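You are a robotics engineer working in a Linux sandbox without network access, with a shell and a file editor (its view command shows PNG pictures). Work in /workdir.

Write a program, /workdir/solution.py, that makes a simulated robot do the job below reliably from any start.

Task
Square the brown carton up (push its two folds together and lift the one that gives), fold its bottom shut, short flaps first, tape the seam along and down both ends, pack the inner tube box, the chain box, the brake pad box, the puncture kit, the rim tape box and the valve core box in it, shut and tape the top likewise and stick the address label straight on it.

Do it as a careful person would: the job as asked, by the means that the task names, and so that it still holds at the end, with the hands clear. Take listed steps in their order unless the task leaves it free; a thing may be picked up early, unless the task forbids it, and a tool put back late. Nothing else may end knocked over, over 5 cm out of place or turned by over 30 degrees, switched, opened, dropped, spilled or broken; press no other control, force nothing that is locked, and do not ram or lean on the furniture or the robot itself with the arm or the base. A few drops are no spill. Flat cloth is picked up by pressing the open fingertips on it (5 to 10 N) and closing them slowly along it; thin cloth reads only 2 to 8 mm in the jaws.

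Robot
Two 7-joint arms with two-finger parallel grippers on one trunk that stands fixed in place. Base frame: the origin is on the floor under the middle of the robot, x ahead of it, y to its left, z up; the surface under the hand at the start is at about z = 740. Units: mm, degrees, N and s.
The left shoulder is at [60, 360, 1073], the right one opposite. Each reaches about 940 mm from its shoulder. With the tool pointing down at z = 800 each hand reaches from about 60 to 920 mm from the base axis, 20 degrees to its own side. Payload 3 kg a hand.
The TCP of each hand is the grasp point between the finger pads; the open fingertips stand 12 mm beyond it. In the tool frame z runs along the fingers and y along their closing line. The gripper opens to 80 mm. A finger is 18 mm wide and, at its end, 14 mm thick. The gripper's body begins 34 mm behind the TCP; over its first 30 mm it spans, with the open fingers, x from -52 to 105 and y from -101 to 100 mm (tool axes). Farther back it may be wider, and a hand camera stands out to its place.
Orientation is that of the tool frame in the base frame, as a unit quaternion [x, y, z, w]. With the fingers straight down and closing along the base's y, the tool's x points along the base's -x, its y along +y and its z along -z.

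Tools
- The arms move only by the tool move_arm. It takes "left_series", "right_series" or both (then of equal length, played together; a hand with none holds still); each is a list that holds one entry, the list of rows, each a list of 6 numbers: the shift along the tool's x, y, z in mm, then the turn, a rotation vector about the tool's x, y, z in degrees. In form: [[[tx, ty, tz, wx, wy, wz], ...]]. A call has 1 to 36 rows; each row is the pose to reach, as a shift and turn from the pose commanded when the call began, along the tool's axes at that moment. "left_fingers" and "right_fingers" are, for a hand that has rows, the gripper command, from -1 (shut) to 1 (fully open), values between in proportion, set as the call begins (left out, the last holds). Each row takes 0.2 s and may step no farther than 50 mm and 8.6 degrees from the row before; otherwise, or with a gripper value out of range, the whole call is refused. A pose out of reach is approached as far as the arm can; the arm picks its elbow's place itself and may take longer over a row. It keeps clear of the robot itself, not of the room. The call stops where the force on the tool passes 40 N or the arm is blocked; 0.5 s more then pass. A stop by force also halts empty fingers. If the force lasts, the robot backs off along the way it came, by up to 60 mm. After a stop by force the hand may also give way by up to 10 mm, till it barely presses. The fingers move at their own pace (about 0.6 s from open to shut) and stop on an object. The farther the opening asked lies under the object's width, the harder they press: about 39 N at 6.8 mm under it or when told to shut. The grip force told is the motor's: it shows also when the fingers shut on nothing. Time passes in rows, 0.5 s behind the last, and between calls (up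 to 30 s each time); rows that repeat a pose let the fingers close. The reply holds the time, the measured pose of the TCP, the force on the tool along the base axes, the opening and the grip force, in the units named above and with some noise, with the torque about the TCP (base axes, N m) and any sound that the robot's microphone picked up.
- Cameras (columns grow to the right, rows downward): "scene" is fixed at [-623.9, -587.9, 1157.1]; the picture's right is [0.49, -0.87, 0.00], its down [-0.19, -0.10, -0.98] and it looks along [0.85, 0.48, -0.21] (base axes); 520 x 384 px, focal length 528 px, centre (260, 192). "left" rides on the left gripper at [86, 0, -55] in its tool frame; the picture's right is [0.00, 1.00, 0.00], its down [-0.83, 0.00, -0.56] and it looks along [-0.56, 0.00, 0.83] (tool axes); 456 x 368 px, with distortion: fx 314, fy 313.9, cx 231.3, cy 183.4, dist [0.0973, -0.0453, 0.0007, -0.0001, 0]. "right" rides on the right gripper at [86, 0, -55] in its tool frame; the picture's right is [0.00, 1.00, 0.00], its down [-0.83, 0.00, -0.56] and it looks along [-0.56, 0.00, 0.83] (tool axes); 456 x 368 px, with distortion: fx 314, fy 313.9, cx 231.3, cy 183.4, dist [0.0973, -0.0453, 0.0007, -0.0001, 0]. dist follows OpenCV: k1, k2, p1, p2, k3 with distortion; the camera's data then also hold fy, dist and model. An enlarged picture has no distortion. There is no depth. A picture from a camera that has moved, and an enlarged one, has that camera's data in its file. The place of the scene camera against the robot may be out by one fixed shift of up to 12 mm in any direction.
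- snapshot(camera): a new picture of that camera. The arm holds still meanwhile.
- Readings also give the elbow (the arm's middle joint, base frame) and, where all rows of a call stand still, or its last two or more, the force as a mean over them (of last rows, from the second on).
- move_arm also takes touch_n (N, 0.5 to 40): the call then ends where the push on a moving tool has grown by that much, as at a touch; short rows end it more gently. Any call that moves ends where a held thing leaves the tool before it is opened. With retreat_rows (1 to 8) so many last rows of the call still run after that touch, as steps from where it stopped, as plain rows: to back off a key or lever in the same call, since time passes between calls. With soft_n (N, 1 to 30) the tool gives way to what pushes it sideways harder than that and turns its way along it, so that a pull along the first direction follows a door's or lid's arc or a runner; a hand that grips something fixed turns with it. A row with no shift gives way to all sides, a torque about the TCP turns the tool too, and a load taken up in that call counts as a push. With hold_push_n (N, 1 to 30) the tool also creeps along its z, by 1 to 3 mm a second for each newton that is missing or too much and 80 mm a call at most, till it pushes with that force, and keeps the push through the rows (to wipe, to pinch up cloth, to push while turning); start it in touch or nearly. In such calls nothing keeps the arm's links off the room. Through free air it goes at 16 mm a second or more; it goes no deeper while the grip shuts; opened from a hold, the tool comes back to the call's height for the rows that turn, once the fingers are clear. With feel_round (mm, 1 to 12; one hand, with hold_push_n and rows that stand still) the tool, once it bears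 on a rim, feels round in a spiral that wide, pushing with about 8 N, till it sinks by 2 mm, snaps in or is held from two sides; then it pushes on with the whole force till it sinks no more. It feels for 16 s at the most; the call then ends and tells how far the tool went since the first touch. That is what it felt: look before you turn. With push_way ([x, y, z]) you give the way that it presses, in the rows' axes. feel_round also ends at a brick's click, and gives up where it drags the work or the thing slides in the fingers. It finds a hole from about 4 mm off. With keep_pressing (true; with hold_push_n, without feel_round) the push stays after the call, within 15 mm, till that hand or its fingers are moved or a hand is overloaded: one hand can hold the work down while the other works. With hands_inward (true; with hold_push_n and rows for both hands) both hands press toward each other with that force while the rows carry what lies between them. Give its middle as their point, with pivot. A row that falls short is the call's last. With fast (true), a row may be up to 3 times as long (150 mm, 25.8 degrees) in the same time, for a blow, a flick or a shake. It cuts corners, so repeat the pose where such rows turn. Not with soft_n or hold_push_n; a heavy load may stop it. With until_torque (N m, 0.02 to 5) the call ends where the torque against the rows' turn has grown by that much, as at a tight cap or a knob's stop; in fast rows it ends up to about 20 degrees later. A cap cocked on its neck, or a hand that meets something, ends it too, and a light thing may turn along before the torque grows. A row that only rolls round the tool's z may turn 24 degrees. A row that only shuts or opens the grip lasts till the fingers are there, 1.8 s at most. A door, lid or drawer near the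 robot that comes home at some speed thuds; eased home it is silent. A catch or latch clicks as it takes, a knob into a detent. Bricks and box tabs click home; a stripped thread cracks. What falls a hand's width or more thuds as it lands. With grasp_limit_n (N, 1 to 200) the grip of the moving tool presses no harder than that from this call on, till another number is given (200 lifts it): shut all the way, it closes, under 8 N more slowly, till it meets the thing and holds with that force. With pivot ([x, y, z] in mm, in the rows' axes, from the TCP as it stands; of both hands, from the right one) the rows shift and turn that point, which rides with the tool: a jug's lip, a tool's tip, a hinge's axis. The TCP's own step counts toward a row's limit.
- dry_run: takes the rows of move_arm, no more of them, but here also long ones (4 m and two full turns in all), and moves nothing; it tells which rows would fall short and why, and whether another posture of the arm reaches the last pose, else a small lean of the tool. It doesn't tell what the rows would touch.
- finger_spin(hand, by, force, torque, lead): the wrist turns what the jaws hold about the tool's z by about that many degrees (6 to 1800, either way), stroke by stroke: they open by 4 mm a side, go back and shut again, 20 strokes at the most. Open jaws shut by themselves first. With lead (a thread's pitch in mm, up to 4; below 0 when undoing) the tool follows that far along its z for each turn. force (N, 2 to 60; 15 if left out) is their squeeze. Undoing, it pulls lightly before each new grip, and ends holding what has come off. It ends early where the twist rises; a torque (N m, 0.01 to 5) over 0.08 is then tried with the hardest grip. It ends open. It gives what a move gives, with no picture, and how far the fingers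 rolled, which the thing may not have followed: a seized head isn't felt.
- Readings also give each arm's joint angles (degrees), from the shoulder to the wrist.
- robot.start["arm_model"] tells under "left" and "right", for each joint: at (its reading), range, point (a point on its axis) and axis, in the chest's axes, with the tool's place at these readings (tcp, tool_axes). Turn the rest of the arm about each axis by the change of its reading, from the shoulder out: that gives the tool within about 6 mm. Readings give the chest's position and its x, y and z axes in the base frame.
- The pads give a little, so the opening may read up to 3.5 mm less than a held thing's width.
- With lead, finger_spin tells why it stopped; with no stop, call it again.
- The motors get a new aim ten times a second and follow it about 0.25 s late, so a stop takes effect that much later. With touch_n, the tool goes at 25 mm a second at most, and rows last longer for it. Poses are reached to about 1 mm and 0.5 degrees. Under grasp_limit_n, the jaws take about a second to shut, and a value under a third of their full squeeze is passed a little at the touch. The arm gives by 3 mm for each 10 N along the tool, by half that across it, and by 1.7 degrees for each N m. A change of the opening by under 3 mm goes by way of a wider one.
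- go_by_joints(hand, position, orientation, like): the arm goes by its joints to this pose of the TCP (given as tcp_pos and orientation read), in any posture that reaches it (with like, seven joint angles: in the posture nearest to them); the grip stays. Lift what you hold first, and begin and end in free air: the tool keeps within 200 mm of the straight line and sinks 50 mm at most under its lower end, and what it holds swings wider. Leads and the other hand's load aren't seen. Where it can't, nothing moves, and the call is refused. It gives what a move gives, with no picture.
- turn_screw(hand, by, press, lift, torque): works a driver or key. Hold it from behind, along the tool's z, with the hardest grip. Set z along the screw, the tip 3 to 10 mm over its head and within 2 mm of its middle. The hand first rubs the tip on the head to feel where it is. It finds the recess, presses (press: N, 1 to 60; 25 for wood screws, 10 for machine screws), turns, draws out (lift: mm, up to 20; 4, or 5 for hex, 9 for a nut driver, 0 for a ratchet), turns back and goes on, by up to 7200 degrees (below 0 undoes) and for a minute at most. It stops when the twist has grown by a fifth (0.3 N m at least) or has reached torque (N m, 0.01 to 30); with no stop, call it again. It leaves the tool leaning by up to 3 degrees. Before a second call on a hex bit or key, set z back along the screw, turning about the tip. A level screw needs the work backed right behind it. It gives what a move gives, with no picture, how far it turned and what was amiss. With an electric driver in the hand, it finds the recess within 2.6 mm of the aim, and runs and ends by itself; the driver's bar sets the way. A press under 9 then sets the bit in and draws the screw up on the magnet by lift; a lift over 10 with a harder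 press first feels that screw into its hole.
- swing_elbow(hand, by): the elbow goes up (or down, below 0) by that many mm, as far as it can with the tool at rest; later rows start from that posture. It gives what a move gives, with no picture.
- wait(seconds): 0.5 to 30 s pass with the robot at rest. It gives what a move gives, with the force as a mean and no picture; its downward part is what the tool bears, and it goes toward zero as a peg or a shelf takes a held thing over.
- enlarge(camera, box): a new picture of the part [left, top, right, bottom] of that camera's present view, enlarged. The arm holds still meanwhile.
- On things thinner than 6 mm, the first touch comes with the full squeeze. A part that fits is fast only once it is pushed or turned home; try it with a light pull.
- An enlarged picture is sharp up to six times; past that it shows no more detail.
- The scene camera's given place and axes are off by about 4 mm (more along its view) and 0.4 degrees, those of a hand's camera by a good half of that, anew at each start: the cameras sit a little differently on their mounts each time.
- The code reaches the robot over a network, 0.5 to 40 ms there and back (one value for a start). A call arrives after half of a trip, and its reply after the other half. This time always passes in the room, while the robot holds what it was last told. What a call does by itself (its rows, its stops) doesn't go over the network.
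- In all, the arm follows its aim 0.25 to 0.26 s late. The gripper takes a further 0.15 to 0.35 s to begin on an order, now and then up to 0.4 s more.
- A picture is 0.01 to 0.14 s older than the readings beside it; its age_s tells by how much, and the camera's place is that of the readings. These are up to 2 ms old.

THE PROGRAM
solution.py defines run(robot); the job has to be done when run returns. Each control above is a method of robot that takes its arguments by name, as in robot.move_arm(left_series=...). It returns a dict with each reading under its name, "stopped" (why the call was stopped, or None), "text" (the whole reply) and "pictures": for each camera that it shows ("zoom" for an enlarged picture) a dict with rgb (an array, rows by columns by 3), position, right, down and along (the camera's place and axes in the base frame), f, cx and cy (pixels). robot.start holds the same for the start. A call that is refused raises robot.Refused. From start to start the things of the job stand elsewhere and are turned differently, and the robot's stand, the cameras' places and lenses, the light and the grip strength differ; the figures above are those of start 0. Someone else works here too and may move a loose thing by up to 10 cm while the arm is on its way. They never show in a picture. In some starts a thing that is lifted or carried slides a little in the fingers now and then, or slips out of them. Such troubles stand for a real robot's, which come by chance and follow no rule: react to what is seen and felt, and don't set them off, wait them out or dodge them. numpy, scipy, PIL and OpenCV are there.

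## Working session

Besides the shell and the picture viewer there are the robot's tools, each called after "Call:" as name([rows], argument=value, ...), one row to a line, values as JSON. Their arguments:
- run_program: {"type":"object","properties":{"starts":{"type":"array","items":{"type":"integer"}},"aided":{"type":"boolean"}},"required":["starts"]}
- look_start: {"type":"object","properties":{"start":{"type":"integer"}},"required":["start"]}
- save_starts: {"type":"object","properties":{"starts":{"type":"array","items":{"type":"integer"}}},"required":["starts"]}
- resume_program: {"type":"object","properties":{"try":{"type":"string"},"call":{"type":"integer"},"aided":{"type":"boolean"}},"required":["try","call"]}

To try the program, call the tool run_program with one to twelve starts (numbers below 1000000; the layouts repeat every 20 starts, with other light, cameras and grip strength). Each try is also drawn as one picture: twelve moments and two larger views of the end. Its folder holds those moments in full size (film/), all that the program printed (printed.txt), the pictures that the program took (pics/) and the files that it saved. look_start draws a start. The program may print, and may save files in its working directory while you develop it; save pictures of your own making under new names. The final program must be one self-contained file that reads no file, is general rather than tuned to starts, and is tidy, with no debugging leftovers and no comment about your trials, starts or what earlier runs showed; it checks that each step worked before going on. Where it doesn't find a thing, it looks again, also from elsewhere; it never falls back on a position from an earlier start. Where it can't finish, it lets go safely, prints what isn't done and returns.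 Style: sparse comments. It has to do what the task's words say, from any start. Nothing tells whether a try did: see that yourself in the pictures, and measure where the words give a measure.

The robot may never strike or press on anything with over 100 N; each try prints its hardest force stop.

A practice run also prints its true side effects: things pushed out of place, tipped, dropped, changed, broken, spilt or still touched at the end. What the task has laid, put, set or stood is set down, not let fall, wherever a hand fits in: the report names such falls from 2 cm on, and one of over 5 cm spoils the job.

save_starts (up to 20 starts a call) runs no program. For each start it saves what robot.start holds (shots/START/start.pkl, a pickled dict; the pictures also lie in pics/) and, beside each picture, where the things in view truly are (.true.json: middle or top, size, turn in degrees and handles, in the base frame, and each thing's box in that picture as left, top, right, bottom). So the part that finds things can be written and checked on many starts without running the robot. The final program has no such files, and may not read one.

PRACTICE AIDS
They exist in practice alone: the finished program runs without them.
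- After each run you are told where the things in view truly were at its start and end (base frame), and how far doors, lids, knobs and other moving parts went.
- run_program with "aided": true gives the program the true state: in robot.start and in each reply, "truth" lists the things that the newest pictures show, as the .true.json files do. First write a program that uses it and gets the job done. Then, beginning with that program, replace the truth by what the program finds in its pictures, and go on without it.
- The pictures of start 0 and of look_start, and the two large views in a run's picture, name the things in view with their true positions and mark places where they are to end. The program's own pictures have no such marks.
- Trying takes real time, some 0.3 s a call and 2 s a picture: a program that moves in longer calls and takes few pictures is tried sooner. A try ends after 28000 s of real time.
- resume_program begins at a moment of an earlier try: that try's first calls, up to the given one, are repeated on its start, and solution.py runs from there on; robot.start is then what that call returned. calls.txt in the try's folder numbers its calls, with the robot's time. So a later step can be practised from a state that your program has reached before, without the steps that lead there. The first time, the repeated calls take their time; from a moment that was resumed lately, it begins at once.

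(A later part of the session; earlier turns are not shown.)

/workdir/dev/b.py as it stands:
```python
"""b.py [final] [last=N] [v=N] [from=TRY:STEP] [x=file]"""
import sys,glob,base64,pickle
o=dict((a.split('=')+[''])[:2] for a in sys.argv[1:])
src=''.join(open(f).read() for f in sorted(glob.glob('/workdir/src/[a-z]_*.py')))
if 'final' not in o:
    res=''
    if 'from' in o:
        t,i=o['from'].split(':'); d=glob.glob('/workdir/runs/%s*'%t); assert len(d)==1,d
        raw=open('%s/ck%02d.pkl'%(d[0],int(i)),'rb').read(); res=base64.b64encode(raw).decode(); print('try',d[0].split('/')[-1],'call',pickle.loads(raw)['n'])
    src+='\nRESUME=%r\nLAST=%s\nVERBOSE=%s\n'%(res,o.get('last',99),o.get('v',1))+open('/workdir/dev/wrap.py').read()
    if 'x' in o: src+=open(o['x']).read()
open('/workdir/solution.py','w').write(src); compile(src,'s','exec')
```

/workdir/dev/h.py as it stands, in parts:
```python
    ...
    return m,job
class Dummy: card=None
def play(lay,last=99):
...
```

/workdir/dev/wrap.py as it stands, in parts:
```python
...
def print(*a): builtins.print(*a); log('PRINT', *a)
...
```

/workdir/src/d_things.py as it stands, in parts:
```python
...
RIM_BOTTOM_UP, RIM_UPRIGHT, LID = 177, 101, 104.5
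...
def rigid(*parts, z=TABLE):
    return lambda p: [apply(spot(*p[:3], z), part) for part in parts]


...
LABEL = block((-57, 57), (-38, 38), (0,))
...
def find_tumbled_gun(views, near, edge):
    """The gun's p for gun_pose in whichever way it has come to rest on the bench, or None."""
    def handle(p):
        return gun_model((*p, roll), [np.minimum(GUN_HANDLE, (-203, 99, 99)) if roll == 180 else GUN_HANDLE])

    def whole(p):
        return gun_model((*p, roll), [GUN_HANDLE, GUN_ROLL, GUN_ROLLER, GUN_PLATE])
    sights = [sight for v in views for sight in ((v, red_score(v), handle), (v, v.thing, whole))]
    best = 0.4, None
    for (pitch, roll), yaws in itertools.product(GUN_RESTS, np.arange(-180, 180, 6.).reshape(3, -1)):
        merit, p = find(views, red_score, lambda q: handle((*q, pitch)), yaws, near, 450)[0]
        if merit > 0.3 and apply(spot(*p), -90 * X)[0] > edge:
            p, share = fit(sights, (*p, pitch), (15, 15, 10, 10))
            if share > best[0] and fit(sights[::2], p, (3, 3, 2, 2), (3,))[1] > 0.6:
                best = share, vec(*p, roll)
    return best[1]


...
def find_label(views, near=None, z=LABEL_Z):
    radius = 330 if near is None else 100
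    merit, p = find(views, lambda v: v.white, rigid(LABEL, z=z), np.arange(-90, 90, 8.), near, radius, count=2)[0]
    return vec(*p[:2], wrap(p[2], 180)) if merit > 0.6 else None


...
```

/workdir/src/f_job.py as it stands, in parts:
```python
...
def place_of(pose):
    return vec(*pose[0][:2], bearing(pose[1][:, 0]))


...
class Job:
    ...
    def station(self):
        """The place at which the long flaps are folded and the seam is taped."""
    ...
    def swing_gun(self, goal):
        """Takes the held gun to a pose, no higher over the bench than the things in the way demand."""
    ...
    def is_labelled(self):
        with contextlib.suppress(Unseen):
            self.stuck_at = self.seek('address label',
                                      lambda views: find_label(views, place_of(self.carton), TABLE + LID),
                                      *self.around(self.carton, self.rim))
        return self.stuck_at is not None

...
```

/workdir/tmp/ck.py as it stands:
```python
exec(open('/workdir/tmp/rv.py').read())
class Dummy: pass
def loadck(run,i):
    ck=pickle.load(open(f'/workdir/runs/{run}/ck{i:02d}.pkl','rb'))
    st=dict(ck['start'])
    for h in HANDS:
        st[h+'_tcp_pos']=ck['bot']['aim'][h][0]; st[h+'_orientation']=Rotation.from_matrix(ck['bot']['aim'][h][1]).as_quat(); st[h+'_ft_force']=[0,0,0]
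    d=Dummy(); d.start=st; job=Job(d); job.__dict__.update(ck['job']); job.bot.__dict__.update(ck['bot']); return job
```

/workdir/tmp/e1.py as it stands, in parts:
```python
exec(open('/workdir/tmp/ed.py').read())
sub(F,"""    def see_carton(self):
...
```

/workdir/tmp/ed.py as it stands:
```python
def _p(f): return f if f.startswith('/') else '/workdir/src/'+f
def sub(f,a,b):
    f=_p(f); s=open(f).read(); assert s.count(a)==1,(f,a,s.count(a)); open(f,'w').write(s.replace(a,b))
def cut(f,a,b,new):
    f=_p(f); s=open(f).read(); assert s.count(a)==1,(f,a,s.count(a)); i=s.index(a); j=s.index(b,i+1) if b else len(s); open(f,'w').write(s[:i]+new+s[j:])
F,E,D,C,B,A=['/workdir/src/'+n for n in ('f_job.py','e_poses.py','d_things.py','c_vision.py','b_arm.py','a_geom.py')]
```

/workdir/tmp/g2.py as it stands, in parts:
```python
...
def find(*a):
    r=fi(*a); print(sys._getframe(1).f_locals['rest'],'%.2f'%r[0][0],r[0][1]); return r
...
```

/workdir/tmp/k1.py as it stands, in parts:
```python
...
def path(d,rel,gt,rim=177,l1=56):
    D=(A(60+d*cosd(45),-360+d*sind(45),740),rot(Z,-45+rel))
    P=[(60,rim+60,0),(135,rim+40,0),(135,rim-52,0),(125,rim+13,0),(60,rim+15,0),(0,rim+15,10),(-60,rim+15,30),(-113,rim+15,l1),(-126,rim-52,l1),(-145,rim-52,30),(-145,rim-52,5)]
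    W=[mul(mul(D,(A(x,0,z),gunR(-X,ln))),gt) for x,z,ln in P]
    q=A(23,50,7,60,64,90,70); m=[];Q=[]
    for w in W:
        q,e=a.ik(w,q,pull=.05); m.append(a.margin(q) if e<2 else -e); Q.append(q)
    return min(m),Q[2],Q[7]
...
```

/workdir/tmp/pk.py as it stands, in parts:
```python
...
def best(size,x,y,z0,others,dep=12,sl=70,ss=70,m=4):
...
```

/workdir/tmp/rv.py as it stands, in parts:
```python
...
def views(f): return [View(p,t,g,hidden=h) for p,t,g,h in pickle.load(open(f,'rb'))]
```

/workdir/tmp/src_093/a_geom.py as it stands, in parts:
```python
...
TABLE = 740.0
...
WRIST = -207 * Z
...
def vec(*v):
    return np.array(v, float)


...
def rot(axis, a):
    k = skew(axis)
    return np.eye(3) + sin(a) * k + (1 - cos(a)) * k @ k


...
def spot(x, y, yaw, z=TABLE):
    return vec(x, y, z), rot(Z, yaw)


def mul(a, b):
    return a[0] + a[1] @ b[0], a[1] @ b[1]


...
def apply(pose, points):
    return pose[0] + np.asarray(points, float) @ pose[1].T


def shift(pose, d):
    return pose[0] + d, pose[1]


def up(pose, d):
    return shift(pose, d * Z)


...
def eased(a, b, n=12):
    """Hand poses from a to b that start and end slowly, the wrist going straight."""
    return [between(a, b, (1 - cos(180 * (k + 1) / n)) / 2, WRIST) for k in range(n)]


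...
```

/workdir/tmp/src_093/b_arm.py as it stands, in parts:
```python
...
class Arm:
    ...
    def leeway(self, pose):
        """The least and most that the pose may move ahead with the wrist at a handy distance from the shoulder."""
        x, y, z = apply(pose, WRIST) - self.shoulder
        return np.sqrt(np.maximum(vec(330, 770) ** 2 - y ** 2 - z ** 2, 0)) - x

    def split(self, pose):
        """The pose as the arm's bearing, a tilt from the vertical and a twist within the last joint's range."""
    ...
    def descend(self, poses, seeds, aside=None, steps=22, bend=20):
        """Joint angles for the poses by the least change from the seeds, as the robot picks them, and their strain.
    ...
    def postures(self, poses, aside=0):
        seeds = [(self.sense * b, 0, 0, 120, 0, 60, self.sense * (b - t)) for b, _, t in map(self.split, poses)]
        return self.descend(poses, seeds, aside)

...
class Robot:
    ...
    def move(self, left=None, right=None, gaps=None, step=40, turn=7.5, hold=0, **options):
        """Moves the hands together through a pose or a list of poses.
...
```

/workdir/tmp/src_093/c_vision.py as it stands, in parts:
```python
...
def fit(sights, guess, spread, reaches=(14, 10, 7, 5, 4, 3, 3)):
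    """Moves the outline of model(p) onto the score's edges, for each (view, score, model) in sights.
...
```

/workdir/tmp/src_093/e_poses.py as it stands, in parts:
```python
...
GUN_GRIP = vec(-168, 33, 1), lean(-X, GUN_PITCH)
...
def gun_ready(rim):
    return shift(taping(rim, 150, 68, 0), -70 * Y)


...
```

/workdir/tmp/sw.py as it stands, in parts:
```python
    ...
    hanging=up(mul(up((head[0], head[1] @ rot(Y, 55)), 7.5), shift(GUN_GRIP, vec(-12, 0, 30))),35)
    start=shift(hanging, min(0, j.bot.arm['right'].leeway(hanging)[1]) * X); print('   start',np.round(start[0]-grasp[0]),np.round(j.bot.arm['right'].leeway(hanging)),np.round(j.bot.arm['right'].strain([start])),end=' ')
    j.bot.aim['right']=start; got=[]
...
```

```bash
cd /workdir; cat src/b_arm.py; grep -n "def eased" -A8 src/a_geom.py; grep -n "def choose" -A18 src/a_geom.py
```

```text
# ---------------------------------------------------------------- arms and room

def solid(pose, xs, ys, zs, radius=0):
    """A box in the frame `pose`, widened in x and y by `radius` with round corners."""
    low, high = np.array([xs, ys, zs], float).T
    return mul(pose, ((low + high) / 2, np.eye(3))), (high - low) / 2, radius


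def clearance(points, solids):
    """The least distance from the points to the solids, negative inside, 60 at most."""
    least = 60.0
    for (centre, R), half, radius in solids:
        q = np.abs((points - centre) @ R) - half
        q = q[(q < least + radius).all(1)]
        if len(q):
            flat = np.hypot(*np.maximum(q[:, :2], 0).T) + np.minimum(q[:, :2].max(1), 0) - radius
            d = np.hypot(np.maximum(flat, 0), np.maximum(q[:, 2], 0)) + np.minimum(np.maximum(flat, q[:, 2]), 0)
            least = min(least, d.min())
    return least


def crowding(points, solids, want=15):
    return max(0.0, want - clearance(points, solids)) ** 2 * 45 / want ** 2


def wire(corners, step=11):
    """Points along all lines between the corners."""
    lines = [np.linspace(a, b, int(np.linalg.norm(a - b) / step) + 2) for a, b in itertools.combinations(corners, 2)]
    points = np.vstack(lines)
    return points[np.unique(np.round(points / step), axis=0, return_index=True)[1]]


HAND_PARTS = (np.vstack([block((-22, 22), (-101, 101), (-34,)), block((-30, 30), (-101, 101), (-64, -98))]),
              block((-52, -30), (-22, 22), (-38, -78)),
              np.vstack([block((x,), (-15, 15), (z,))
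                         for x, z in ((89, -51), (105, -64), (70, -58), (90, -85), (30, -73))]),
              disc(0, 0, 50, (-105, -150, -200))[::2])
HAND_POINTS = np.vstack([*HAND_PARTS, *(wire(part, 14) for part in HAND_PARTS[:3])])


def hand_points(pose, gap):
    fingers = [(x, s * (gap / 2 + y), z) for s in (1, -1) for x in (-9, 0, 9)
               for y, z in ((0, 12), (14, 12), (15, 0), (19, -11), (24, -22))]
    return apply(pose, np.vstack([HAND_POINTS, fingers]))


def choose(options, troubles):
    """Of (cost, option) pairs, the total and option with the least cost plus the sum of troubles(option)."""
    best = np.inf, None
    for cost, option in sorted(options, key=lambda pair: pair[0]):
        if cost >= best[0]:
            break
        for more in troubles(option):
            cost += more
            if cost >= best[0]:
                break
        else:
            best = cost, option
    return best


class Arm:
    """The kinematics of one arm, for many poses at once."""

    def __init__(self, start, hand):
        model, chest = start['arm_model'][hand], vec(*start['chest position'])
        self.at = vec(*model['at'])
        self.low, self.high = np.array(model['range'], float).T
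        self.points = np.array(model['point']) + chest
        self.axes = np.array([unit(vec(*a)) for a in model['axis']])
        tool = np.array(model['tool_axes'], float)
        self.tool = vec(*model['tcp']) + chest, frame(tool[2], tool[0])
        self.shoulder, self.sense = self.points[0], np.sign(self.axes[0][2])

    def forward(self, q):
        R, t, points, axes = np.tile(np.eye(3), (len(q), 1, 1)), np.zeros((len(q), 3)), [], []
        for point, axis, a in zip(self.points, self.axes, (q - self.at).T):
            points.append(R @ point + t)
            axes.append(R @ axis)
            R = R @ rot(axis, a[:, None, None])
            t = points[-1] - R @ point
        return R @ self.tool[0] + t, R @ self.tool[1], np.stack(points, 1), np.stack(axes, 1)

    def leeway(self, pose):
        """The least and most that the pose may move ahead with the wrist at a handy distance from the shoulder."""
        x, y, z = apply(pose, WRIST) - self.shoulder
        return np.sqrt(np.maximum(vec(330, 770) ** 2 - y ** 2 - z ** 2, 0)) - x

    def split(self, pose):
        """The pose as the arm's bearing, a tilt from the vertical and a twist within the last joint's range."""
        z = pose[1][:, 2]
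        towards = bearing(apply(pose, WRIST) - self.shoulder)
        tilt = vec(z[1], -z[0], 0) / np.sinc(np.arccos(np.clip(-z[2], -1, 1)) / np.pi)
        twist = bearing(Rotation.from_rotvec(-tilt).apply(-pose[1][:, 0]))
        middle = towards + 45 * self.sense
        return towards, tilt, middle + wrap(twist - middle)

    def descend(self, poses, seeds, aside=None, steps=22, bend=20):
        """Joint angles for the poses by the least change from the seeds, as the robot picks them, and their strain.

        The strain grows from zero near a joint's end and where the wrist is bent by less than `bend`.
        aside: how far the elbow is to stand to the left of its highest place."""
        q = np.clip(np.array(seeds, float), self.low + 1, self.high - 1)
        goal, turn = np.array([p for p, _ in poses]), np.array([R for _, R in poses])
        for _ in range(steps):
            p, R, points, axes = self.forward(q)
            error = np.hstack([(goal - p) / 300, Rotation.from_matrix(turn @ R.transpose(0, 2, 1)).as_rotvec()])
            J = np.concatenate([np.cross(axes, p[:, None] - points) / 300, axes], 2)
            miss = 300 * np.linalg.norm(error, axis=1)
            if aside is not None:
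                left = np.cross(Z, points[:, 5] - self.shoulder)
                left /= 900 * np.linalg.norm(left, axis=1, keepdims=True)
                swing = np.cross(axes, points[:, 3:4] - points) @ left[..., None]
                J = np.dstack([J, swing * (np.arange(7) < 3)[:, None]])
                error = np.column_stack([error, np.divide(aside, 900) - ((points[:, 3] - self.shoulder) * left).sum(1)])
            step = (J @ np.linalg.solve(J.transpose(0, 2, 1) @ J + 1e-3 * np.eye(J.shape[2]), error[..., None]))[..., 0]
            step *= 0.35 / np.maximum(np.abs(step).max(1, keepdims=True), 0.35)
            q = np.clip(q + np.degrees(step), self.low + 1, self.high - 1)
        elbow, roll, wrist = q[:, 3:6].T
        bent = np.abs(wrist) if aside is None else np.hypot(np.maximum(wrist * cos(roll), 0), wrist * sin(roll))
        spare = np.column_stack([q - self.low, self.high - q, (elbow - 35) / 2, 172 - elbow, 10 + (bent - bend) / 2])
        return q, np.maximum(10 - spare.min(1), 0) ** 2 / 3 + 8 * np.maximum(miss - 1.5, 0)

    def postures(self, poses, aside=0):
        seeds = [(self.sense * b, 0, 0, 120, 0, 60, self.sense * (b - t)) for b, _, t in map(self.split, poses)]
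        return self.descend(poses, seeds, aside)

    def solve(self, poses):
        """Joint angles and strain for each pose, with the elbow up where that will do and else swung aside."""
        q, strain = self.postures(poses)
        for aside in (-110, 110):
            hard = np.flatnonzero(strain > 8)
            if len(hard):
                other, more = self.descend([poses[i] for i in hard], q[hard], aside)
                better = more + 8 < strain[hard]
                q[hard[better]], strain[hard[better]] = other[better], more[better] + 8
        return q, strain

    def follow(self, q, poses):
        """The worst strain on the way through the poses, for each of the postures q at the first one."""
        worst = np.zeros(len(q))
        for a, b in zip(poses, poses[1:]):
            for pose in rows_between(a, b, 40, 7):
                before, (q, strain) = q, self.descend([pose] * len(q), q, steps=4, bend=10)
                # A shoulder that has to swing round fast pulls the hand off its path.
                worst = np.maximum(worst, strain + np.maximum(np.abs(q - before)[:, 0] - 9, 0) ** 2 / 2)
        return worst

    def strain(self, poses):
        return self.solve(poses)[1]


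class Robot:
    """Moves the hands along poses in the base frame and takes pictures."""

    def __init__(self, robot):
        self.robot, self.reply = robot, robot.start
        self.arm = {h: Arm(robot.start, h) for h in HANDS}
        self.aim = {h: self.pose(h) for h in HANDS}
        self.above = TABLE + 130
        self.stuck = set()

    def pose(self, hand):
        return vec(*self.reply[hand + '_tcp_pos']), Rotation.from_quat(self.reply[hand + '_orientation']).as_matrix()

    def force(self, hand):
        return vec(*self.reply[hand + '_ft_force'])

    def gap(self, hand):
        return self.reply[hand + '_finger_gap']

    def joints(self, hand):
        return self.reply[hand + '_joint angles']

    def heard(self, sound):
        return any(sound in line for line in self.reply['text'].splitlines() if line.startswith('heard'))

    def command(self, control, **arguments):
        try:
            self.reply = control(**arguments)
        except self.robot.Refused as refusal:
            raise Short(str(refusal)) from None

    def series(self, hand, poses):
        local = [mul(inv(self.aim[hand]), pose) for pose in poses]
        return [[np.r_[p, Rotation.from_matrix(R).as_rotvec(degrees=True)].tolist() for p, R in local]]

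    def settle(self, hand):
        """Takes the hand's aim from where it stands, allowing for how the arm gives under load."""
        (p, R), force = self.pose(hand), self.force(hand)
        self.aim[hand] = p - R @ (R.T @ force * (0.15, 0.15, 0.3)) * (np.linalg.norm(force) > 2), R

    def move(self, left=None, right=None, gaps=None, step=40, turn=7.5, hold=0, **options):
        """Moves the hands together through a pose or a list of poses.

        gaps: the opening of both moving hands, or a dict by hand."""
        ways = {h: w if isinstance(w, list) else [w] for h, w in zip(HANDS, (left, right)) if w is not None}
        if not isinstance(gaps, dict):
            gaps = {} if gaps is None else dict.fromkeys(ways, gaps)
        ways = {h: [self.aim[h]] + ways.get(h, [self.aim[h]]) for h in {**ways, **gaps}}
        rows = {h: [] for h in ways}
        for i in range(max(map(len, ways.values())) - 1):
            legs = {h: (w[min(i, len(w) - 1)], w[min(i + 1, len(w) - 1)]) for h, w in ways.items()}
            n = max(paces(a, b, step, turn) for a, b in legs.values()) or int(i == 0)
            for h, (a, b) in legs.items():
                rows[h] += [between(a, b, (k + 1) / n) for k in range(n)]
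        rows = {h: r + r[-1:] * hold for h, r in rows.items()}
        while any(rows.values()):
            half_turns = [k for h, r in rows.items() for k, (_, R) in enumerate(r) if angle(self.aim[h][1].T @ R) > 170]
            n = min([36, *half_turns])
            fingers = {h + '_fingers': float(np.clip(gap / 40 - 1, -1, 1)) for h, gap in gaps.items()}
            series = {h + '_series': self.series(h, r[:n]) for h, r in rows.items()}
            self.command(self.robot.move_arm, **series, **fingers, **options)
            for h, r in rows.items():
                self.aim[h], rows[h] = r[:n][-1], r[n:]
            short = [h for h in rows if np.linalg.norm(self.pose(h)[0] - self.aim[h][0]) > 14
                     or angle(self.pose(h)[1].T @ self.aim[h][1]) > 6]
            if self.reply['stopped'] or short:
                for h in HANDS if self.reply['stopped'] else short:
                    self.settle(h)
                if not self.reply['stopped']:
                    self.stuck.update(short)
                    raise Short(f'the {short[0]} hand fell short of a pose')
                if 'touch_n' in options and 'left the tool' not in self.reply['stopped']:
                    return
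                self.check()

    def check(self):
        if self.reply['stopped']:
            raise (Dropped if 'left the tool' in self.reply['stopped'] else Failed)(self.reply['stopped'])

    def go(self, hand, pose, seed=None):
        """Goes to a pose by the joints, into the posture that the arm's model picks or the one nearest to a seed."""
        q = (self.arm[hand].solve([pose]) if seed is None else self.arm[hand].descend([pose], [seed]))[0][0]
        self.command(self.robot.go_by_joints, hand=hand, position=pose[0].tolist(), like=q.tolist(),
                     orientation=Rotation.from_matrix(pose[1]).as_quat().tolist())
        self.settle(hand)
        self.stuck.discard(hand)
        self.check()

    def unwind(self, hand):
        """Undoes the twist that an upper arm gathers over many moves."""
        if abs(self.joints(hand)[2]) > 20:
            with contextlib.suppress(Short):
                self.go(hand, self.aim[hand])

    def lifted(self, pose, more=0):
        return up(pose, max(0, self.above + more - hand_points(pose, 80)[:, 2].min()))

    def prepare(self, hand, poses):
        """Swings the elbow beforehand, in free air, if the poses would bring the arm near its limits."""
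        arm, over = self.arm[hand], self.lifted(self.aim[hand], 30)
        asides = vec(0, -50, 50, -100, 100, -160, 160)
        present = arm.follow([self.joints(hand)], [self.aim[hand], *poses])[0] + 50 * (hand in self.stuck)
        if present > 5:
            q = arm.postures([over] * len(asides), asides)[0]
            costs = arm.follow(q, [over, *poses]) + np.abs(asides) / 50 + 3
            if costs.min() < present:
                with contextlib.suppress(Short):
                    self.move(**{hand: over})
                    self.go(hand, over, q[costs.argmin()])

    def routes(self, goals):
        """By hand, poses on the way to its goal that keep every part of it over the level `above`."""
        ways = {}
        for hand, goal in goals.items():
            ends = [np.r_[pose[0], tilt, twist] for pose in (self.aim[hand], goal)
                    for _, tilt, twist in [self.arm[hand].split(pose)]]
            ways[hand] = [self.lifted((v[:3], Rotation.from_rotvec(v[3:6]).as_matrix() @ rot(Z, v[6]) @ DOWN))
                          for v in np.linspace(*ends, 4)]
        if len(ways) == 2 and max(angle(way[0][1].T @ way[-1][1]) for way in ways.values()) > 20:
            # The hands turn only while they are well apart.
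            apart = [(apply(a, -70 * Z) - apply(b, -70 * Z)) * (1, 1, 0) for a, b in zip(*ways.values())]
            push = [unit(d) * max(0, 320 - np.linalg.norm(d)) / 2 for d in apart]
            ways = {hand: [way[0], *(shift(pose, side * d) for pose, d in zip(way, push)), way[-1]]
                    for (hand, way), side in zip(ways.items(), (1, -1))}
        for k in range(1, len(ways[hand]) - 1):
            least, most = np.array([self.arm[hand].leeway(way[k]) for hand, way in ways.items()]).T
            ahead = max(least.max(), min(0, most.min()))
            for way in ways.values():
                way[k] = shift(way[k], ahead * X)
        return ways

    def travel(self, left=None, right=None, gaps=None, then=None):
        """Moves the hands through free air: up, across and down.

        then: by hand, poses that have to be reached afterwards."""
        goals = {hand: goal for hand, goal in zip(HANDS, (left, right)) if goal is not None}
        for hand in goals:
            self.settle(hand)
        if any(np.hypot(*(goal[0] - self.aim[hand][0])[:2]) > 25 or angle(self.aim[hand][1].T @ goal[1]) > 10
               for hand, goal in goals.items()):
            ways = self.routes(goals)
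            try:
                self.move(**ways, gaps=gaps, step=48, turn=8.4)
            except Short:
                for hand, way in ways.items():
                    self.go(hand, up(way[-2], 60), self.arm[hand].solve(way[-1:])[0][0])
                self.move(**{hand: way[-1] for hand, way in ways.items()}, gaps=gaps)
            gaps = None
        for hand, poses in (then or {}).items():
            self.prepare(hand, [goals[hand], *poses])
        if gaps is not None or any(np.linalg.norm(goal[0] - self.aim[hand][0]) > 0.5 for hand, goal in goals.items()):
            self.move(**goals, gaps=gaps)

    def look(self, hand):
        picture = self.robot.snapshot(camera=hand)['pictures'][hand]
        other = HANDS[hand == 'left']
        tool, gap = self.pose(other), self.gap(other)
        fingers = block((-12, 12), (-gap / 2 - 20, gap / 2 + 20), (-34, 14))
        hidden = [apply(tool, part * 1.1) for part in (*HAND_PARTS, fingers)]
        return View(picture, self.pose(hand), self.gap(hand), hidden)

137:def eased(a, b, n=12):
138-    """Hand poses from a to b that start and end slowly, the wrist going straight."""
139-    return [between(a, b, (1 - cos(180 * (k + 1) / n)) / 2, WRIST) for k in range(n)]
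140-
141-
142-def touch(p, R, at=(0, 0, 12)):
143-    """The pose that puts the tool's point `at` on p."""
144-    return p - R @ vec(*at), R
145-
```

```bash
cd /workdir; cat > tmp/sw2.py <<'E'
exec(open('/workdir/tmp/ck.py').read())
import glob,os,sys
for I in (6,19):
  runs=sorted(os.path.basename(d) for d in glob.glob('/workdir/runs/09[012]_*') if os.path.exists(d+'/ck%02d.pkl'%I))
  seen=set()
  for r in runs:
    lay=int(r.split('start')[1])%20
    if lay in seen or lay not in (16,18,8,11,9): continue
    seen.add(lay)
    j=loadck(r,I); g=j.gun; j.carton=j.station()
    head = mul(spot(*g[:3]), (16 * X, np.eye(3)))
    hanging=up(mul(up((head[0], head[1] @ rot(Y, 55)), 7.5), shift(GUN_GRIP, vec(-12, 0, 30))),35)
    arm=j.bot.arm['right']
    start=shift(hanging, min(0, arm.leeway(hanging)[1]) * X)
    j.bot.aim['right']=start; got=[]
    j.bot.move=lambda right:got.append(right)
    j.swing_gun(mul(j.carton,gun_ready(j.rim)))
    way=[start]+got[0]; q=arm.postures(way[:1])[0]
    print(I,lay,np.round(g[:3]))
    for k,p in enumerate(way):
        q,s=arm.descend([p],q,steps=8,bend=10)
        if k%4==0 and (lay==16 or s>20): print('   ',k,np.round(p[0]),'%.0f'%np.linalg.norm(apply(p,WRIST)-arm.shoulder),np.round(q[0]).astype(int),np.round(s))
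E
python3 tmp/sw2.py; grep -n "WRIST =" src/*; grep -n "def gun_ready" -A6 src/e_poses.py
```

```text
6 8 [ 742. -200.   -0.]
    4 [ 649. -149. 1019.] 774 [ 10  65  10  26  13 134  28] [75.]
    8 [ 645. -100. 1071.] 779 [  4  68  35  22  12 133  52] [117.]
    12 [ 658.  -36. 1111.] 782 [  8  74  44  11  22 126  74] [161.]
    16 [ 690.   17. 1139.] 782 [ 15  82  48   7  28 114  90] [921.]
    20 [ 724.   47. 1151.] 781 [ 44  98  58   7  43 144 118] [5469.]
    24 [ 738.   55. 1153.] 781 [ 72  98  74   7  70 147 118] [7365.]
6 9 [ 748. -321.    6.]
    4 [ 667. -268.  959.] 769 [  6  62   1  38   6 129   7] [25.]
    8 [ 655. -196.  994.] 768 [  4  62   6  37  22 130  28] [26.]
6 11 [ 778. -305.   -2.]
    4 [ 668. -247.  995.] 771 [  5  66   3  27  12 135  18] [65.]
    8 [ 661. -183. 1040.] 772 [  1  65  19  27  19 134  41] [66.]
6 18 [ 770. -185.    1.]
    4 [ 644. -137. 1019.] 774 [ 12  64   9  27  14 134  27] [68.]
    8 [ 639.  -90. 1071.] 778 [  3  63  33  30  14 130  50] [66.]
    12 [ 652.  -29. 1111.] 780 [  9  75  40   9  26 127  74] [175.]
    16 [ 685.   21. 1139.] 779 [ 18  84  44   7  33 117  92] [1352.]
    20 [ 719.   48. 1151.] 778 [ 36  98  50   7  43 132 118] [4496.]
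    24 [ 734.   55. 1153.] 777 [116  98  89   7  94 139 118] [10181.]
6 16 [ 803. -367.   -5.]
    0 [ 679. -329.  948.] 770 [  1  61   0  41   5 125   7] [17.]
    4 [ 675. -306.  995.] 772 [  0  66   5  27   9 135  15] [67.]
    8 [ 673. -244. 1040.] 775 [ -5  69  27  22  11 138  41] [127.]
    12 [ 687. -162. 1085.] 779 [ -4  74  41  16  21 130  67] [128.]
    16 [ 718.  -90. 1123.] 782 [  3  80  47   7  29 119  86] [434.]
    20 [ 751.  -47. 1146.] 785 [  9  84  49   7  33 108  96] [1047.]
    24 [ 764.  -33. 1153.] 786 [ 15  88  50   7  34 107 101] [1827.]
19 8 [ 743. -200.    0.]
19 9 [ 746. -320.    5.]
19 11 [ 777. -304.   -1.]
19 18 [ 773. -185.    1.]
19 16 [ 803. -363.   -4.]
    0 [ 679. -326.  948.] 770 [  1  61   0  41   5 125   7] [17.]
    4 [ 675. -303.  955.] 770 [  1  62   2  39  10 127  13] [22.]
    8 [ 673. -241.  976.] 771 [  0  63   6  38  23 128  30] [24.]
    12 [ 687. -161. 1009.] 773 [ -1  60  11  46  40 119  48] [7.]
    16 [ 718.  -90. 1043.] 776 [ -1  57  14  52  54 105  61] [1.]
    20 [ 751.  -47. 1068.] 778 [ 0 56 17 54 63 94 69] [0.]
    24 [ 764.  -33. 1077.] 779 [ 0 56 18 55 66 90 71] [0.]
src/a_geom.py:13:WRIST = -207 * Z
113:def gun_ready(rim):
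114-    return shift(taping(rim, 150, 68, 0), -70 * Y)
115-
116-
117-def on_tail(p, a):
118-    """The hand at the end of the handle of a gun that lies on either side and is raised by a on its head."""
119-    head, ahead = mul(spot(*p[:3]), (13 * X, rot(Y, a))), heading(p[2])
```

```bash
cd /workdir; for r in $(ls -d runs/09[0-5]_start* | awk -F start '{l=$2%20; if(l==8||l==16||l==18) print $0}'); do echo $r; sed -n '/^== 6 /,/  G droop/p' $r/log.txt | grep -E " move .* r \[" | grep -E "g2[0-9] T" | sed 's/  */ /g; s/\[ /[/g' | cut -c1-150 | head -5; done; diff <(sed -n '/def take_gun/,/def droop/p' tmp/src_093/f_job.py) <(sed -n '/def take_gun/,/def droop/p' src/f_job.py)
```

```text
runs/090_start308
 83 move 145s r [577 -170 1072] F[-0.6 0.5 -4.1] g22 T[5 12 5] [12, 33, 5, 72, 11, 120, 18] 
 84 move 149s r [738 65 1155] F[-0.6 0.5 -3.8] g22 T[-1 -4 8] [11, 53, 14, 49, 72, 86, 79] 
runs/090_start338
 93 move 155s r [610 -154 774] F[-0.1 1.3 7.6] g23 T[-36 8 7] 
 95 move 160s r [610 -156 1070] F[-0.4 0.3 -3.9] g22 T[7 15 9] [9, 44, 12, 55, 8, 126, 22] 
 96 move 164s r [737 47 1152] F[-0.6 -0.1 -4.4] g22 T[-1 0 7] [5, 49, 21, 58, 68, 82, 76] 
runs/091_start356
 94 move 157s r [644 -317 775] F[-0.4 1.1 6.3] g23 T[-34 -1 -4] 
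 96 move 162s r [642 -317 1072] F[0.5 0.3 -4.4] g22 T[3 11 5] [1, 45, 1, 51, 5, 130, 9] 
 97 move 166s r [766 -34 1153] F[0.5 -0.1 -4.6] g22 T[3 0 10] [2, 53, 16, 50, 68, 92, 78] 
runs/092_start408
 81 move 140s r [579 -167 776] F[-0.2 1.6 7.9] g24 T[-38 5 8] 
 83 move 145s r [579 -172 1072] F[0.7 -0.8 -4.8] g22 T[5 15 4] [9, 33, 8, 72, 10, 120, 19] 
 84 move 150s r [735 45 1154] F[-0.2 -0.3 -4.5] g22 T[5 0 10] [8, 47, 15, 60, 72, 83, 75] 
runs/092_start418
 92 move 157s r [611 -156 775] F[-1.6 0.2 5.8] g24 T[-32 -4 -5] 
 94 move 162s r [610 -155 1072] F[-0.4 0.7 -4.2] g22 T[7 14 6] [10, 44, 11, 54, 8, 127, 22] 
 95 move 167s r [738 62 1152] F[-1. 0. -4.3] g22 T[3 -3 12] [7, 54, 22, 50, 64, 84, 80] 
runs/093_start436
 94 move 159s r [642 -315 774] F[1.1 -0.4 4. ] g24 T[-24 1 1] 
 96 move 164s r [642 -314 1072] F[-0.1 0.6 -3.9] g22 T[7 14 9] [-2, 46, 7, 51, 3, 130, 12] 
 97 move 169s r [767 -30 1152] F[-0.4 -0.3 -4.9] g22 T[1 -2 11] [0, 55, 20, 48, 65, 91, 79] 
runs/095_start408
 84 move 141s r [579 -164 775] F[0.4 0.2 9.2] g24 T[-36 8 -6] 
 86 move 145s r [590 -168 935] F[-0.6 0.1 -3.4] g22 T[4 11 4] [10, 40, 7, 81, 8, 103, 16] 
31c31,32
<         bot.move(right=way + eased(way[-1], (grasp[0] + 300 * Z, tipped(55)[1]), 10))
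---
>         hanging = up(tipped(55), 35)
>         bot.move(right=way + eased(way[-1], shift(hanging, min(0, bot.arm['right'].leeway(hanging)[1]) * X), 7))
34,36c35,38
<         """Takes the held gun to a pose, in an arc over whatever is in the way."""
<         def arc(height):
<             return [up(pose, height * sin(9 * k) ** 2) for k, pose in enumerate(way, 1)]
---
>         """Takes the held gun to a pose, no higher over the bench than the things in the way demand."""
>         def arc(level):
>             rises = np.maximum(level - vec(way[0][0][2], goal[0][2]), 0)
>             return [up(pose, 3 * k * (1 - k) * rises @ (1 - k, k)) for k, pose in zip(np.arange(1, 25) / 24, way)]
39,41c41,44
<             yield crowding(np.vstack([apply(pose, GUN_POINTS) for pose in poses[2:-4]]), solids, 35)
<         way, solids = eased(self.bot.aim['right'], goal, 20), self.solids('tape gun', carton=True)
<         self.bot.move(right=choose([(height / 20, arc(height)) for height in range(0, 121, 30)], troubles)[1])
---
>             yield crowding(np.vstack([apply(pose, GUN_POINTS) for pose in poses[2:-4]]), solids, 30)
>             yield crowding(np.vstack([hand_points(pose, 22) for pose in poses[2:-4]]), solids, 25)
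>         way, solids = eased(self.bot.aim['right'], goal, 24), self.solids('tape gun', carton=True)
>         self.bot.move(right=choose([(k * 1.5, arc(TABLE + 100 + 70 * k)) for k in range(10)], troubles)[1])
```

```bash
cd /workdir; python3 - <<'E'
exec(open('/workdir/tmp/ed.py').read())
sub(F,"""        bot.move(right=way + eased(way[-1], shift(hanging, min(0, bot.arm['right'].leeway(hanging)[1]) * X), 7))
""","""        back = np.clip(80 - bot.arm['right'].leeway(hanging)[1], 0, 110)
        bot.move(right=way + eased(way[-1], shift(hanging, -back * X), 7))
""")
sub(D,"if share > best[0] and fit(sights[::2], p, (3, 3, 2, 2), (3,))[1] > 0.6:","if share > best[0] and (share > 0.48 or fit(sights[::2], p, (3, 3, 2, 2), (3,))[1] > 0.6):")
for f in ('tmp/sw.py','tmp/sw2.py'):
    s=open(f).read()
    s=s.replace("min(0, j.bot.arm['right'].leeway(hanging)[1]) * X","-np.clip(80 - j.bot.arm['right'].leeway(hanging)[1], 0, 110) * X").replace("min(0, arm.leeway(hanging)[1]) * X","-np.clip(80 - arm.leeway(hanging)[1], 0, 110) * X").replace(" or lay not in (16,18,8,11,9)","").replace("print(I,lay,np.round(g[:3]))","print(I,lay,np.round(g[:3]),end=' ')")
    open(f,'w').write(s)
E
python3 dev/b.py; python3 tmp/sw2.py &
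cat > tmp/lb.py <<'E'
exec(open('/workdir/tmp/ck.py').read())
vs=views('/workdir/runs/096_start422/v438_label.pkl')
near=vec(467.4,115.1,17.8)
for V in (vs,vs[:1],vs[1:]):
    print([(round(m,2),np.round(p)) for m,p in find(V, lambda v: v.white, rigid(LABEL, z=TABLE+LID), np.arange(-90, 90, 8.), near, 100, count=2)])
cv2.imwrite('tmp/m.png',np.vstack([np.hstack([v.rgb[:,:,::-1],np.dstack([v.white*255]*3).astype(np.uint8),np.dstack([v.grey*255]*3).astype(np.uint8)]) for v in vs]))
E
python3 tmp/lb.py > tmp/lb.txt; wait; echo; cat tmp/lb.txt
```

```text
6 0 [ 631. -250.   -3.] 6 3 [ 715. -206.  -10.] 6 6 [ 692. -353.    0.] 6 7 [ 691. -352.    0.] 6 8 [ 742. -200.   -0.] 6 9 [ 748. -321.    6.] 6 10 [ 697. -304.  -10.] 6 11 [ 778. -305.   -2.] 6 1 [ 688. -369.    2.] 6 2 [ 593. -304.    0.] 6 13 [ 701. -229.    5.] 6 18 [ 770. -185.    1.] 6 4 [ 627. -161.    5.] 6 5 [ 629. -294.    1.] 6 12 [ 577. -338.   -1.] 6 14 [ 664. -349.   11.] 6 15 [ 617. -330.    4.] 6 16 [ 803. -367.   -5.]     0 [ 635. -329.  948.] 726 [  1  45   0  70   5 112   6] [0.]
    4 [ 634. -306. 1019.] 733 [  1  44   1  62  10 122  12] [0.]
    8 [ 640. -244. 1071.] 746 [  0  46   3  53  26 129  30] [0.]
    12 [ 665. -162. 1111.] 761 [  0  48   7  51  46 124  52] [1.]
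    16 [ 707.  -90. 1139.] 774 [  1  50  10  52  60 110  67] [1.]
    20 [ 748.  -47. 1151.] 783 [ 2 52 12 51 68 98 75] [1.]
    24 [ 764.  -33. 1153.] 786 [ 3 53 12 50 71 93 78] [2.]
6 17 [ 682. -258.    7.] 6 19 [ 629. -400.   -9.] 19 0 [ 628. -249.   -3.] 19 3 [ 717. -203.  -10.] 19 6 [ 693. -353.   -0.] 19 7 [ 690. -353.   -0.] 19 8 [ 743. -200.    0.] 19 9 [ 746. -320.    5.] 19 10 [ 695. -303.  -10.] 19 11 [ 777. -304.   -1.] 19 1 [ 687. -370.    2.] 19 13 [ 700. -229.    4.] 19 18 [ 773. -185.    1.] 19 2 [ 590. -302.   -0.] 19 4 [ 628. -161.    5.] 19 5 [ 626. -294.    1.] 19 12 [ 578. -338.   -1.] 19 14 [ 664. -358.    9.] 19 15 [ 619. -328.    4.] 19 16 [ 803. -363.   -4.]     0 [ 634. -326.  948.] 725 [  2  45   0  70   5 112   6] [0.]
    4 [ 634. -303.  955.] 729 [  1  46   1  68   9 115  11] [0.]
    8 [ 640. -241.  976.] 737 [  1  49   3  63  23 118  24] [0.]
    12 [ 665. -161. 1009.] 751 [  0  51   6  60  41 115  43] [0.]
    16 [ 707.  -90. 1043.] 764 [  0  53  10  58  57 105  59] [0.]
    20 [ 748.  -47. 1068.] 775 [ 2 55 13 56 66 95 68] [0.]
    24 [ 764.  -33. 1077.] 779 [ 2 56 14 54 69 91 71] [0.]
19 17 [ 684. -259.    7.] 19 19 [ 628. -400.   -9.] 
[(np.float64(0.58), array([483.,  85.,  21.])), (np.float64(0.54), array([484.,  84.,  20.])), (np.float64(0.53), array([484.,  84.,  20.])), (np.float64(0.29), array([514.,  95.,  20.]))]
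[(np.float64(1.0), array([475.,  89.,  20.])), (np.float64(1.0), array([475.,  89.,  20.]))]
[(np.float64(1.0), array([484.,  84.,  20.])), (np.float64(0.55), array([514.,  95.,  20.]))]
```

View /workdir/tmp/m.png

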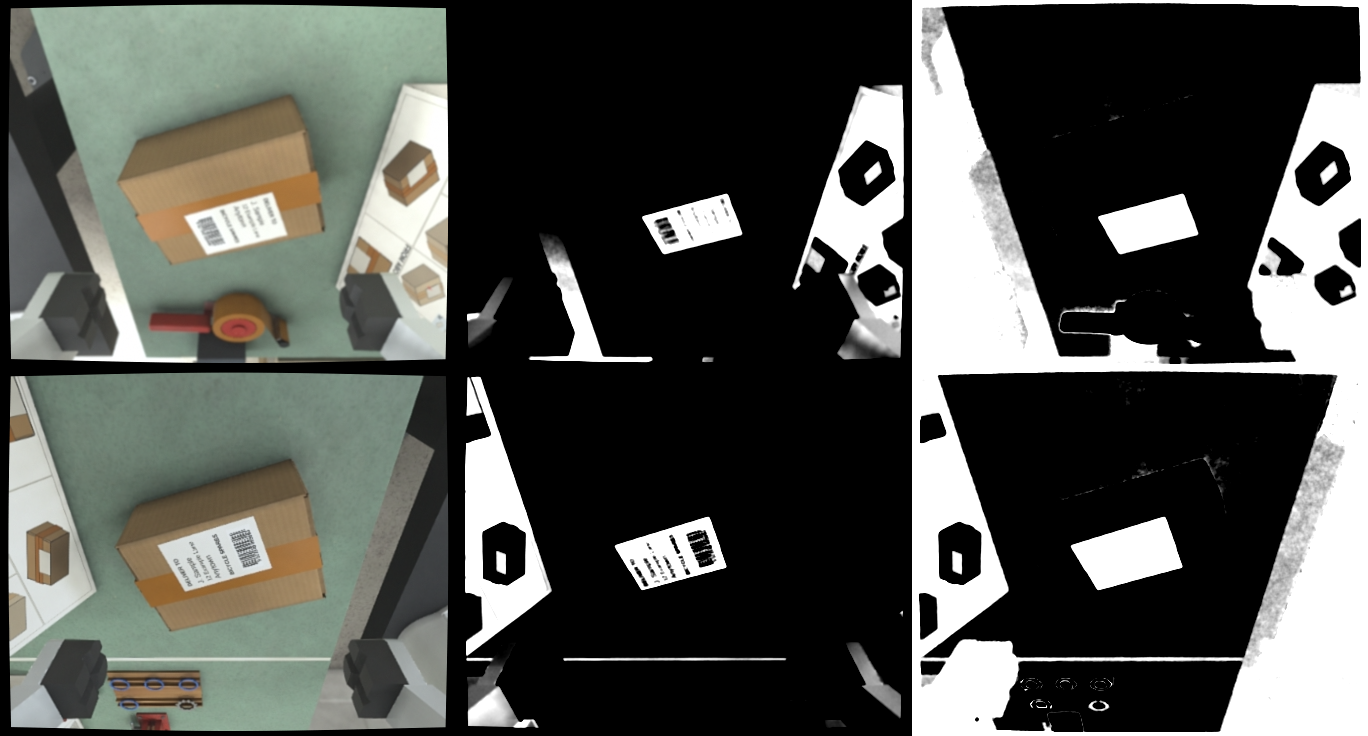

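```bash
cd /workdir; python3 - <<'E'
exec(open('/workdir/tmp/ed.py').read())
sub(F,"lambda views: find_label(views, place_of(self.carton), TABLE + LID),","lambda views: find_label(views[1:], place_of(self.carton), TABLE + LID),")
E
(timeout 200 python3 dev/h.py 8 16 12 19 | cut -c1-420); python3 dev/b.py; awk 'length>120{print FILENAME":"FNR}' src/*
```

```text
multiprocessing.pool.RemoteTraceback: 
"""
Traceback (most recent call last):
  File "/workdir/dev/h.py", line 160, in report
    t0=time.time(); m,job,plans=play(lay,last); out=['L%d flat%s edge %.0f %s rows %d %.0fs'%(lay,np.round(place_of(m.flat0)).astype(int),job.edge,' '.join(plans),len(m.rows),time.time()-t0)]
                                ~~~~^^^^^^^^^^
  File "/workdir/dev/h.py", line 155, in play
    try: step()
         ~~~~^^
  File "all.py", line 1635, in stand_up
  File "all.py", line 1255, in see_carton
  File "all.py", line 1230, in seek
  File "all.py", line 1251, in find_carton
AttributeError: 'Dummy' object has no attribute 'valid'
"""

The above exception was the direct cause of the following exception:

Traceback (most recent call last):
  File "/workdir/dev/h.py", line 185, in <module>
    for r in pool.imap(functools.partial(report,last=int(o.get('last',99))),lays): print(r,flush=True)
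             ~~~~~~~~~^^^^^^^^^^^^^^^^^^^^^^^^^^^^^^^^^^^^^^^^^^^^^^^^^^^^^^^^^^^
AttributeError: 'Dummy' object has no attribute 'valid'
```

```bash
cd /workdir; sed -i 's/^class Dummy: card=None/class Dummy: card=None; valid=1; mask=lambda s,a:0/' dev/h.py; (timeout 200 python3 dev/h.py 8 16 | cut -c1-520); python3 dev/b.py
```

```text
multiprocessing.pool.RemoteTraceback: 
"""
Traceback (most recent call last):
  File "/workdir/dev/h.py", line 160, in report
    t0=time.time(); m,job,plans=play(lay,last); out=['L%d flat%s edge %.0f %s rows %d %.0fs'%(lay,np.round(place_of(m.flat0)).astype(int),job.edge,' '.join(plans),len(m.rows),time.time()-t0)]
                                ~~~~^^^^^^^^^^
  File "/workdir/dev/h.py", line 155, in play
    try: step()
         ~~~~^^
  File "all.py", line 2034, in pack
  File "all.py", line 1971, in is_packed
  File "all.py", line 804, in colours_inside
AttributeError: 'Dummy' object has no attribute 'hues'
"""

The above exception was the direct cause of the following exception:

Traceback (most recent call last):
  File "/workdir/dev/h.py", line 185, in <module>
    for r in pool.imap(functools.partial(report,last=int(o.get('last',99))),lays): print(r,flush=True)
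             ~~~~~~~~~^^^^^^^^^^^^^^^^^^^^^^^^^^^^^^^^^^^^^^^^^^^^^^^^^^^^^^^^^^^
AttributeError: 'Dummy' object has no attribute 'hues'
```

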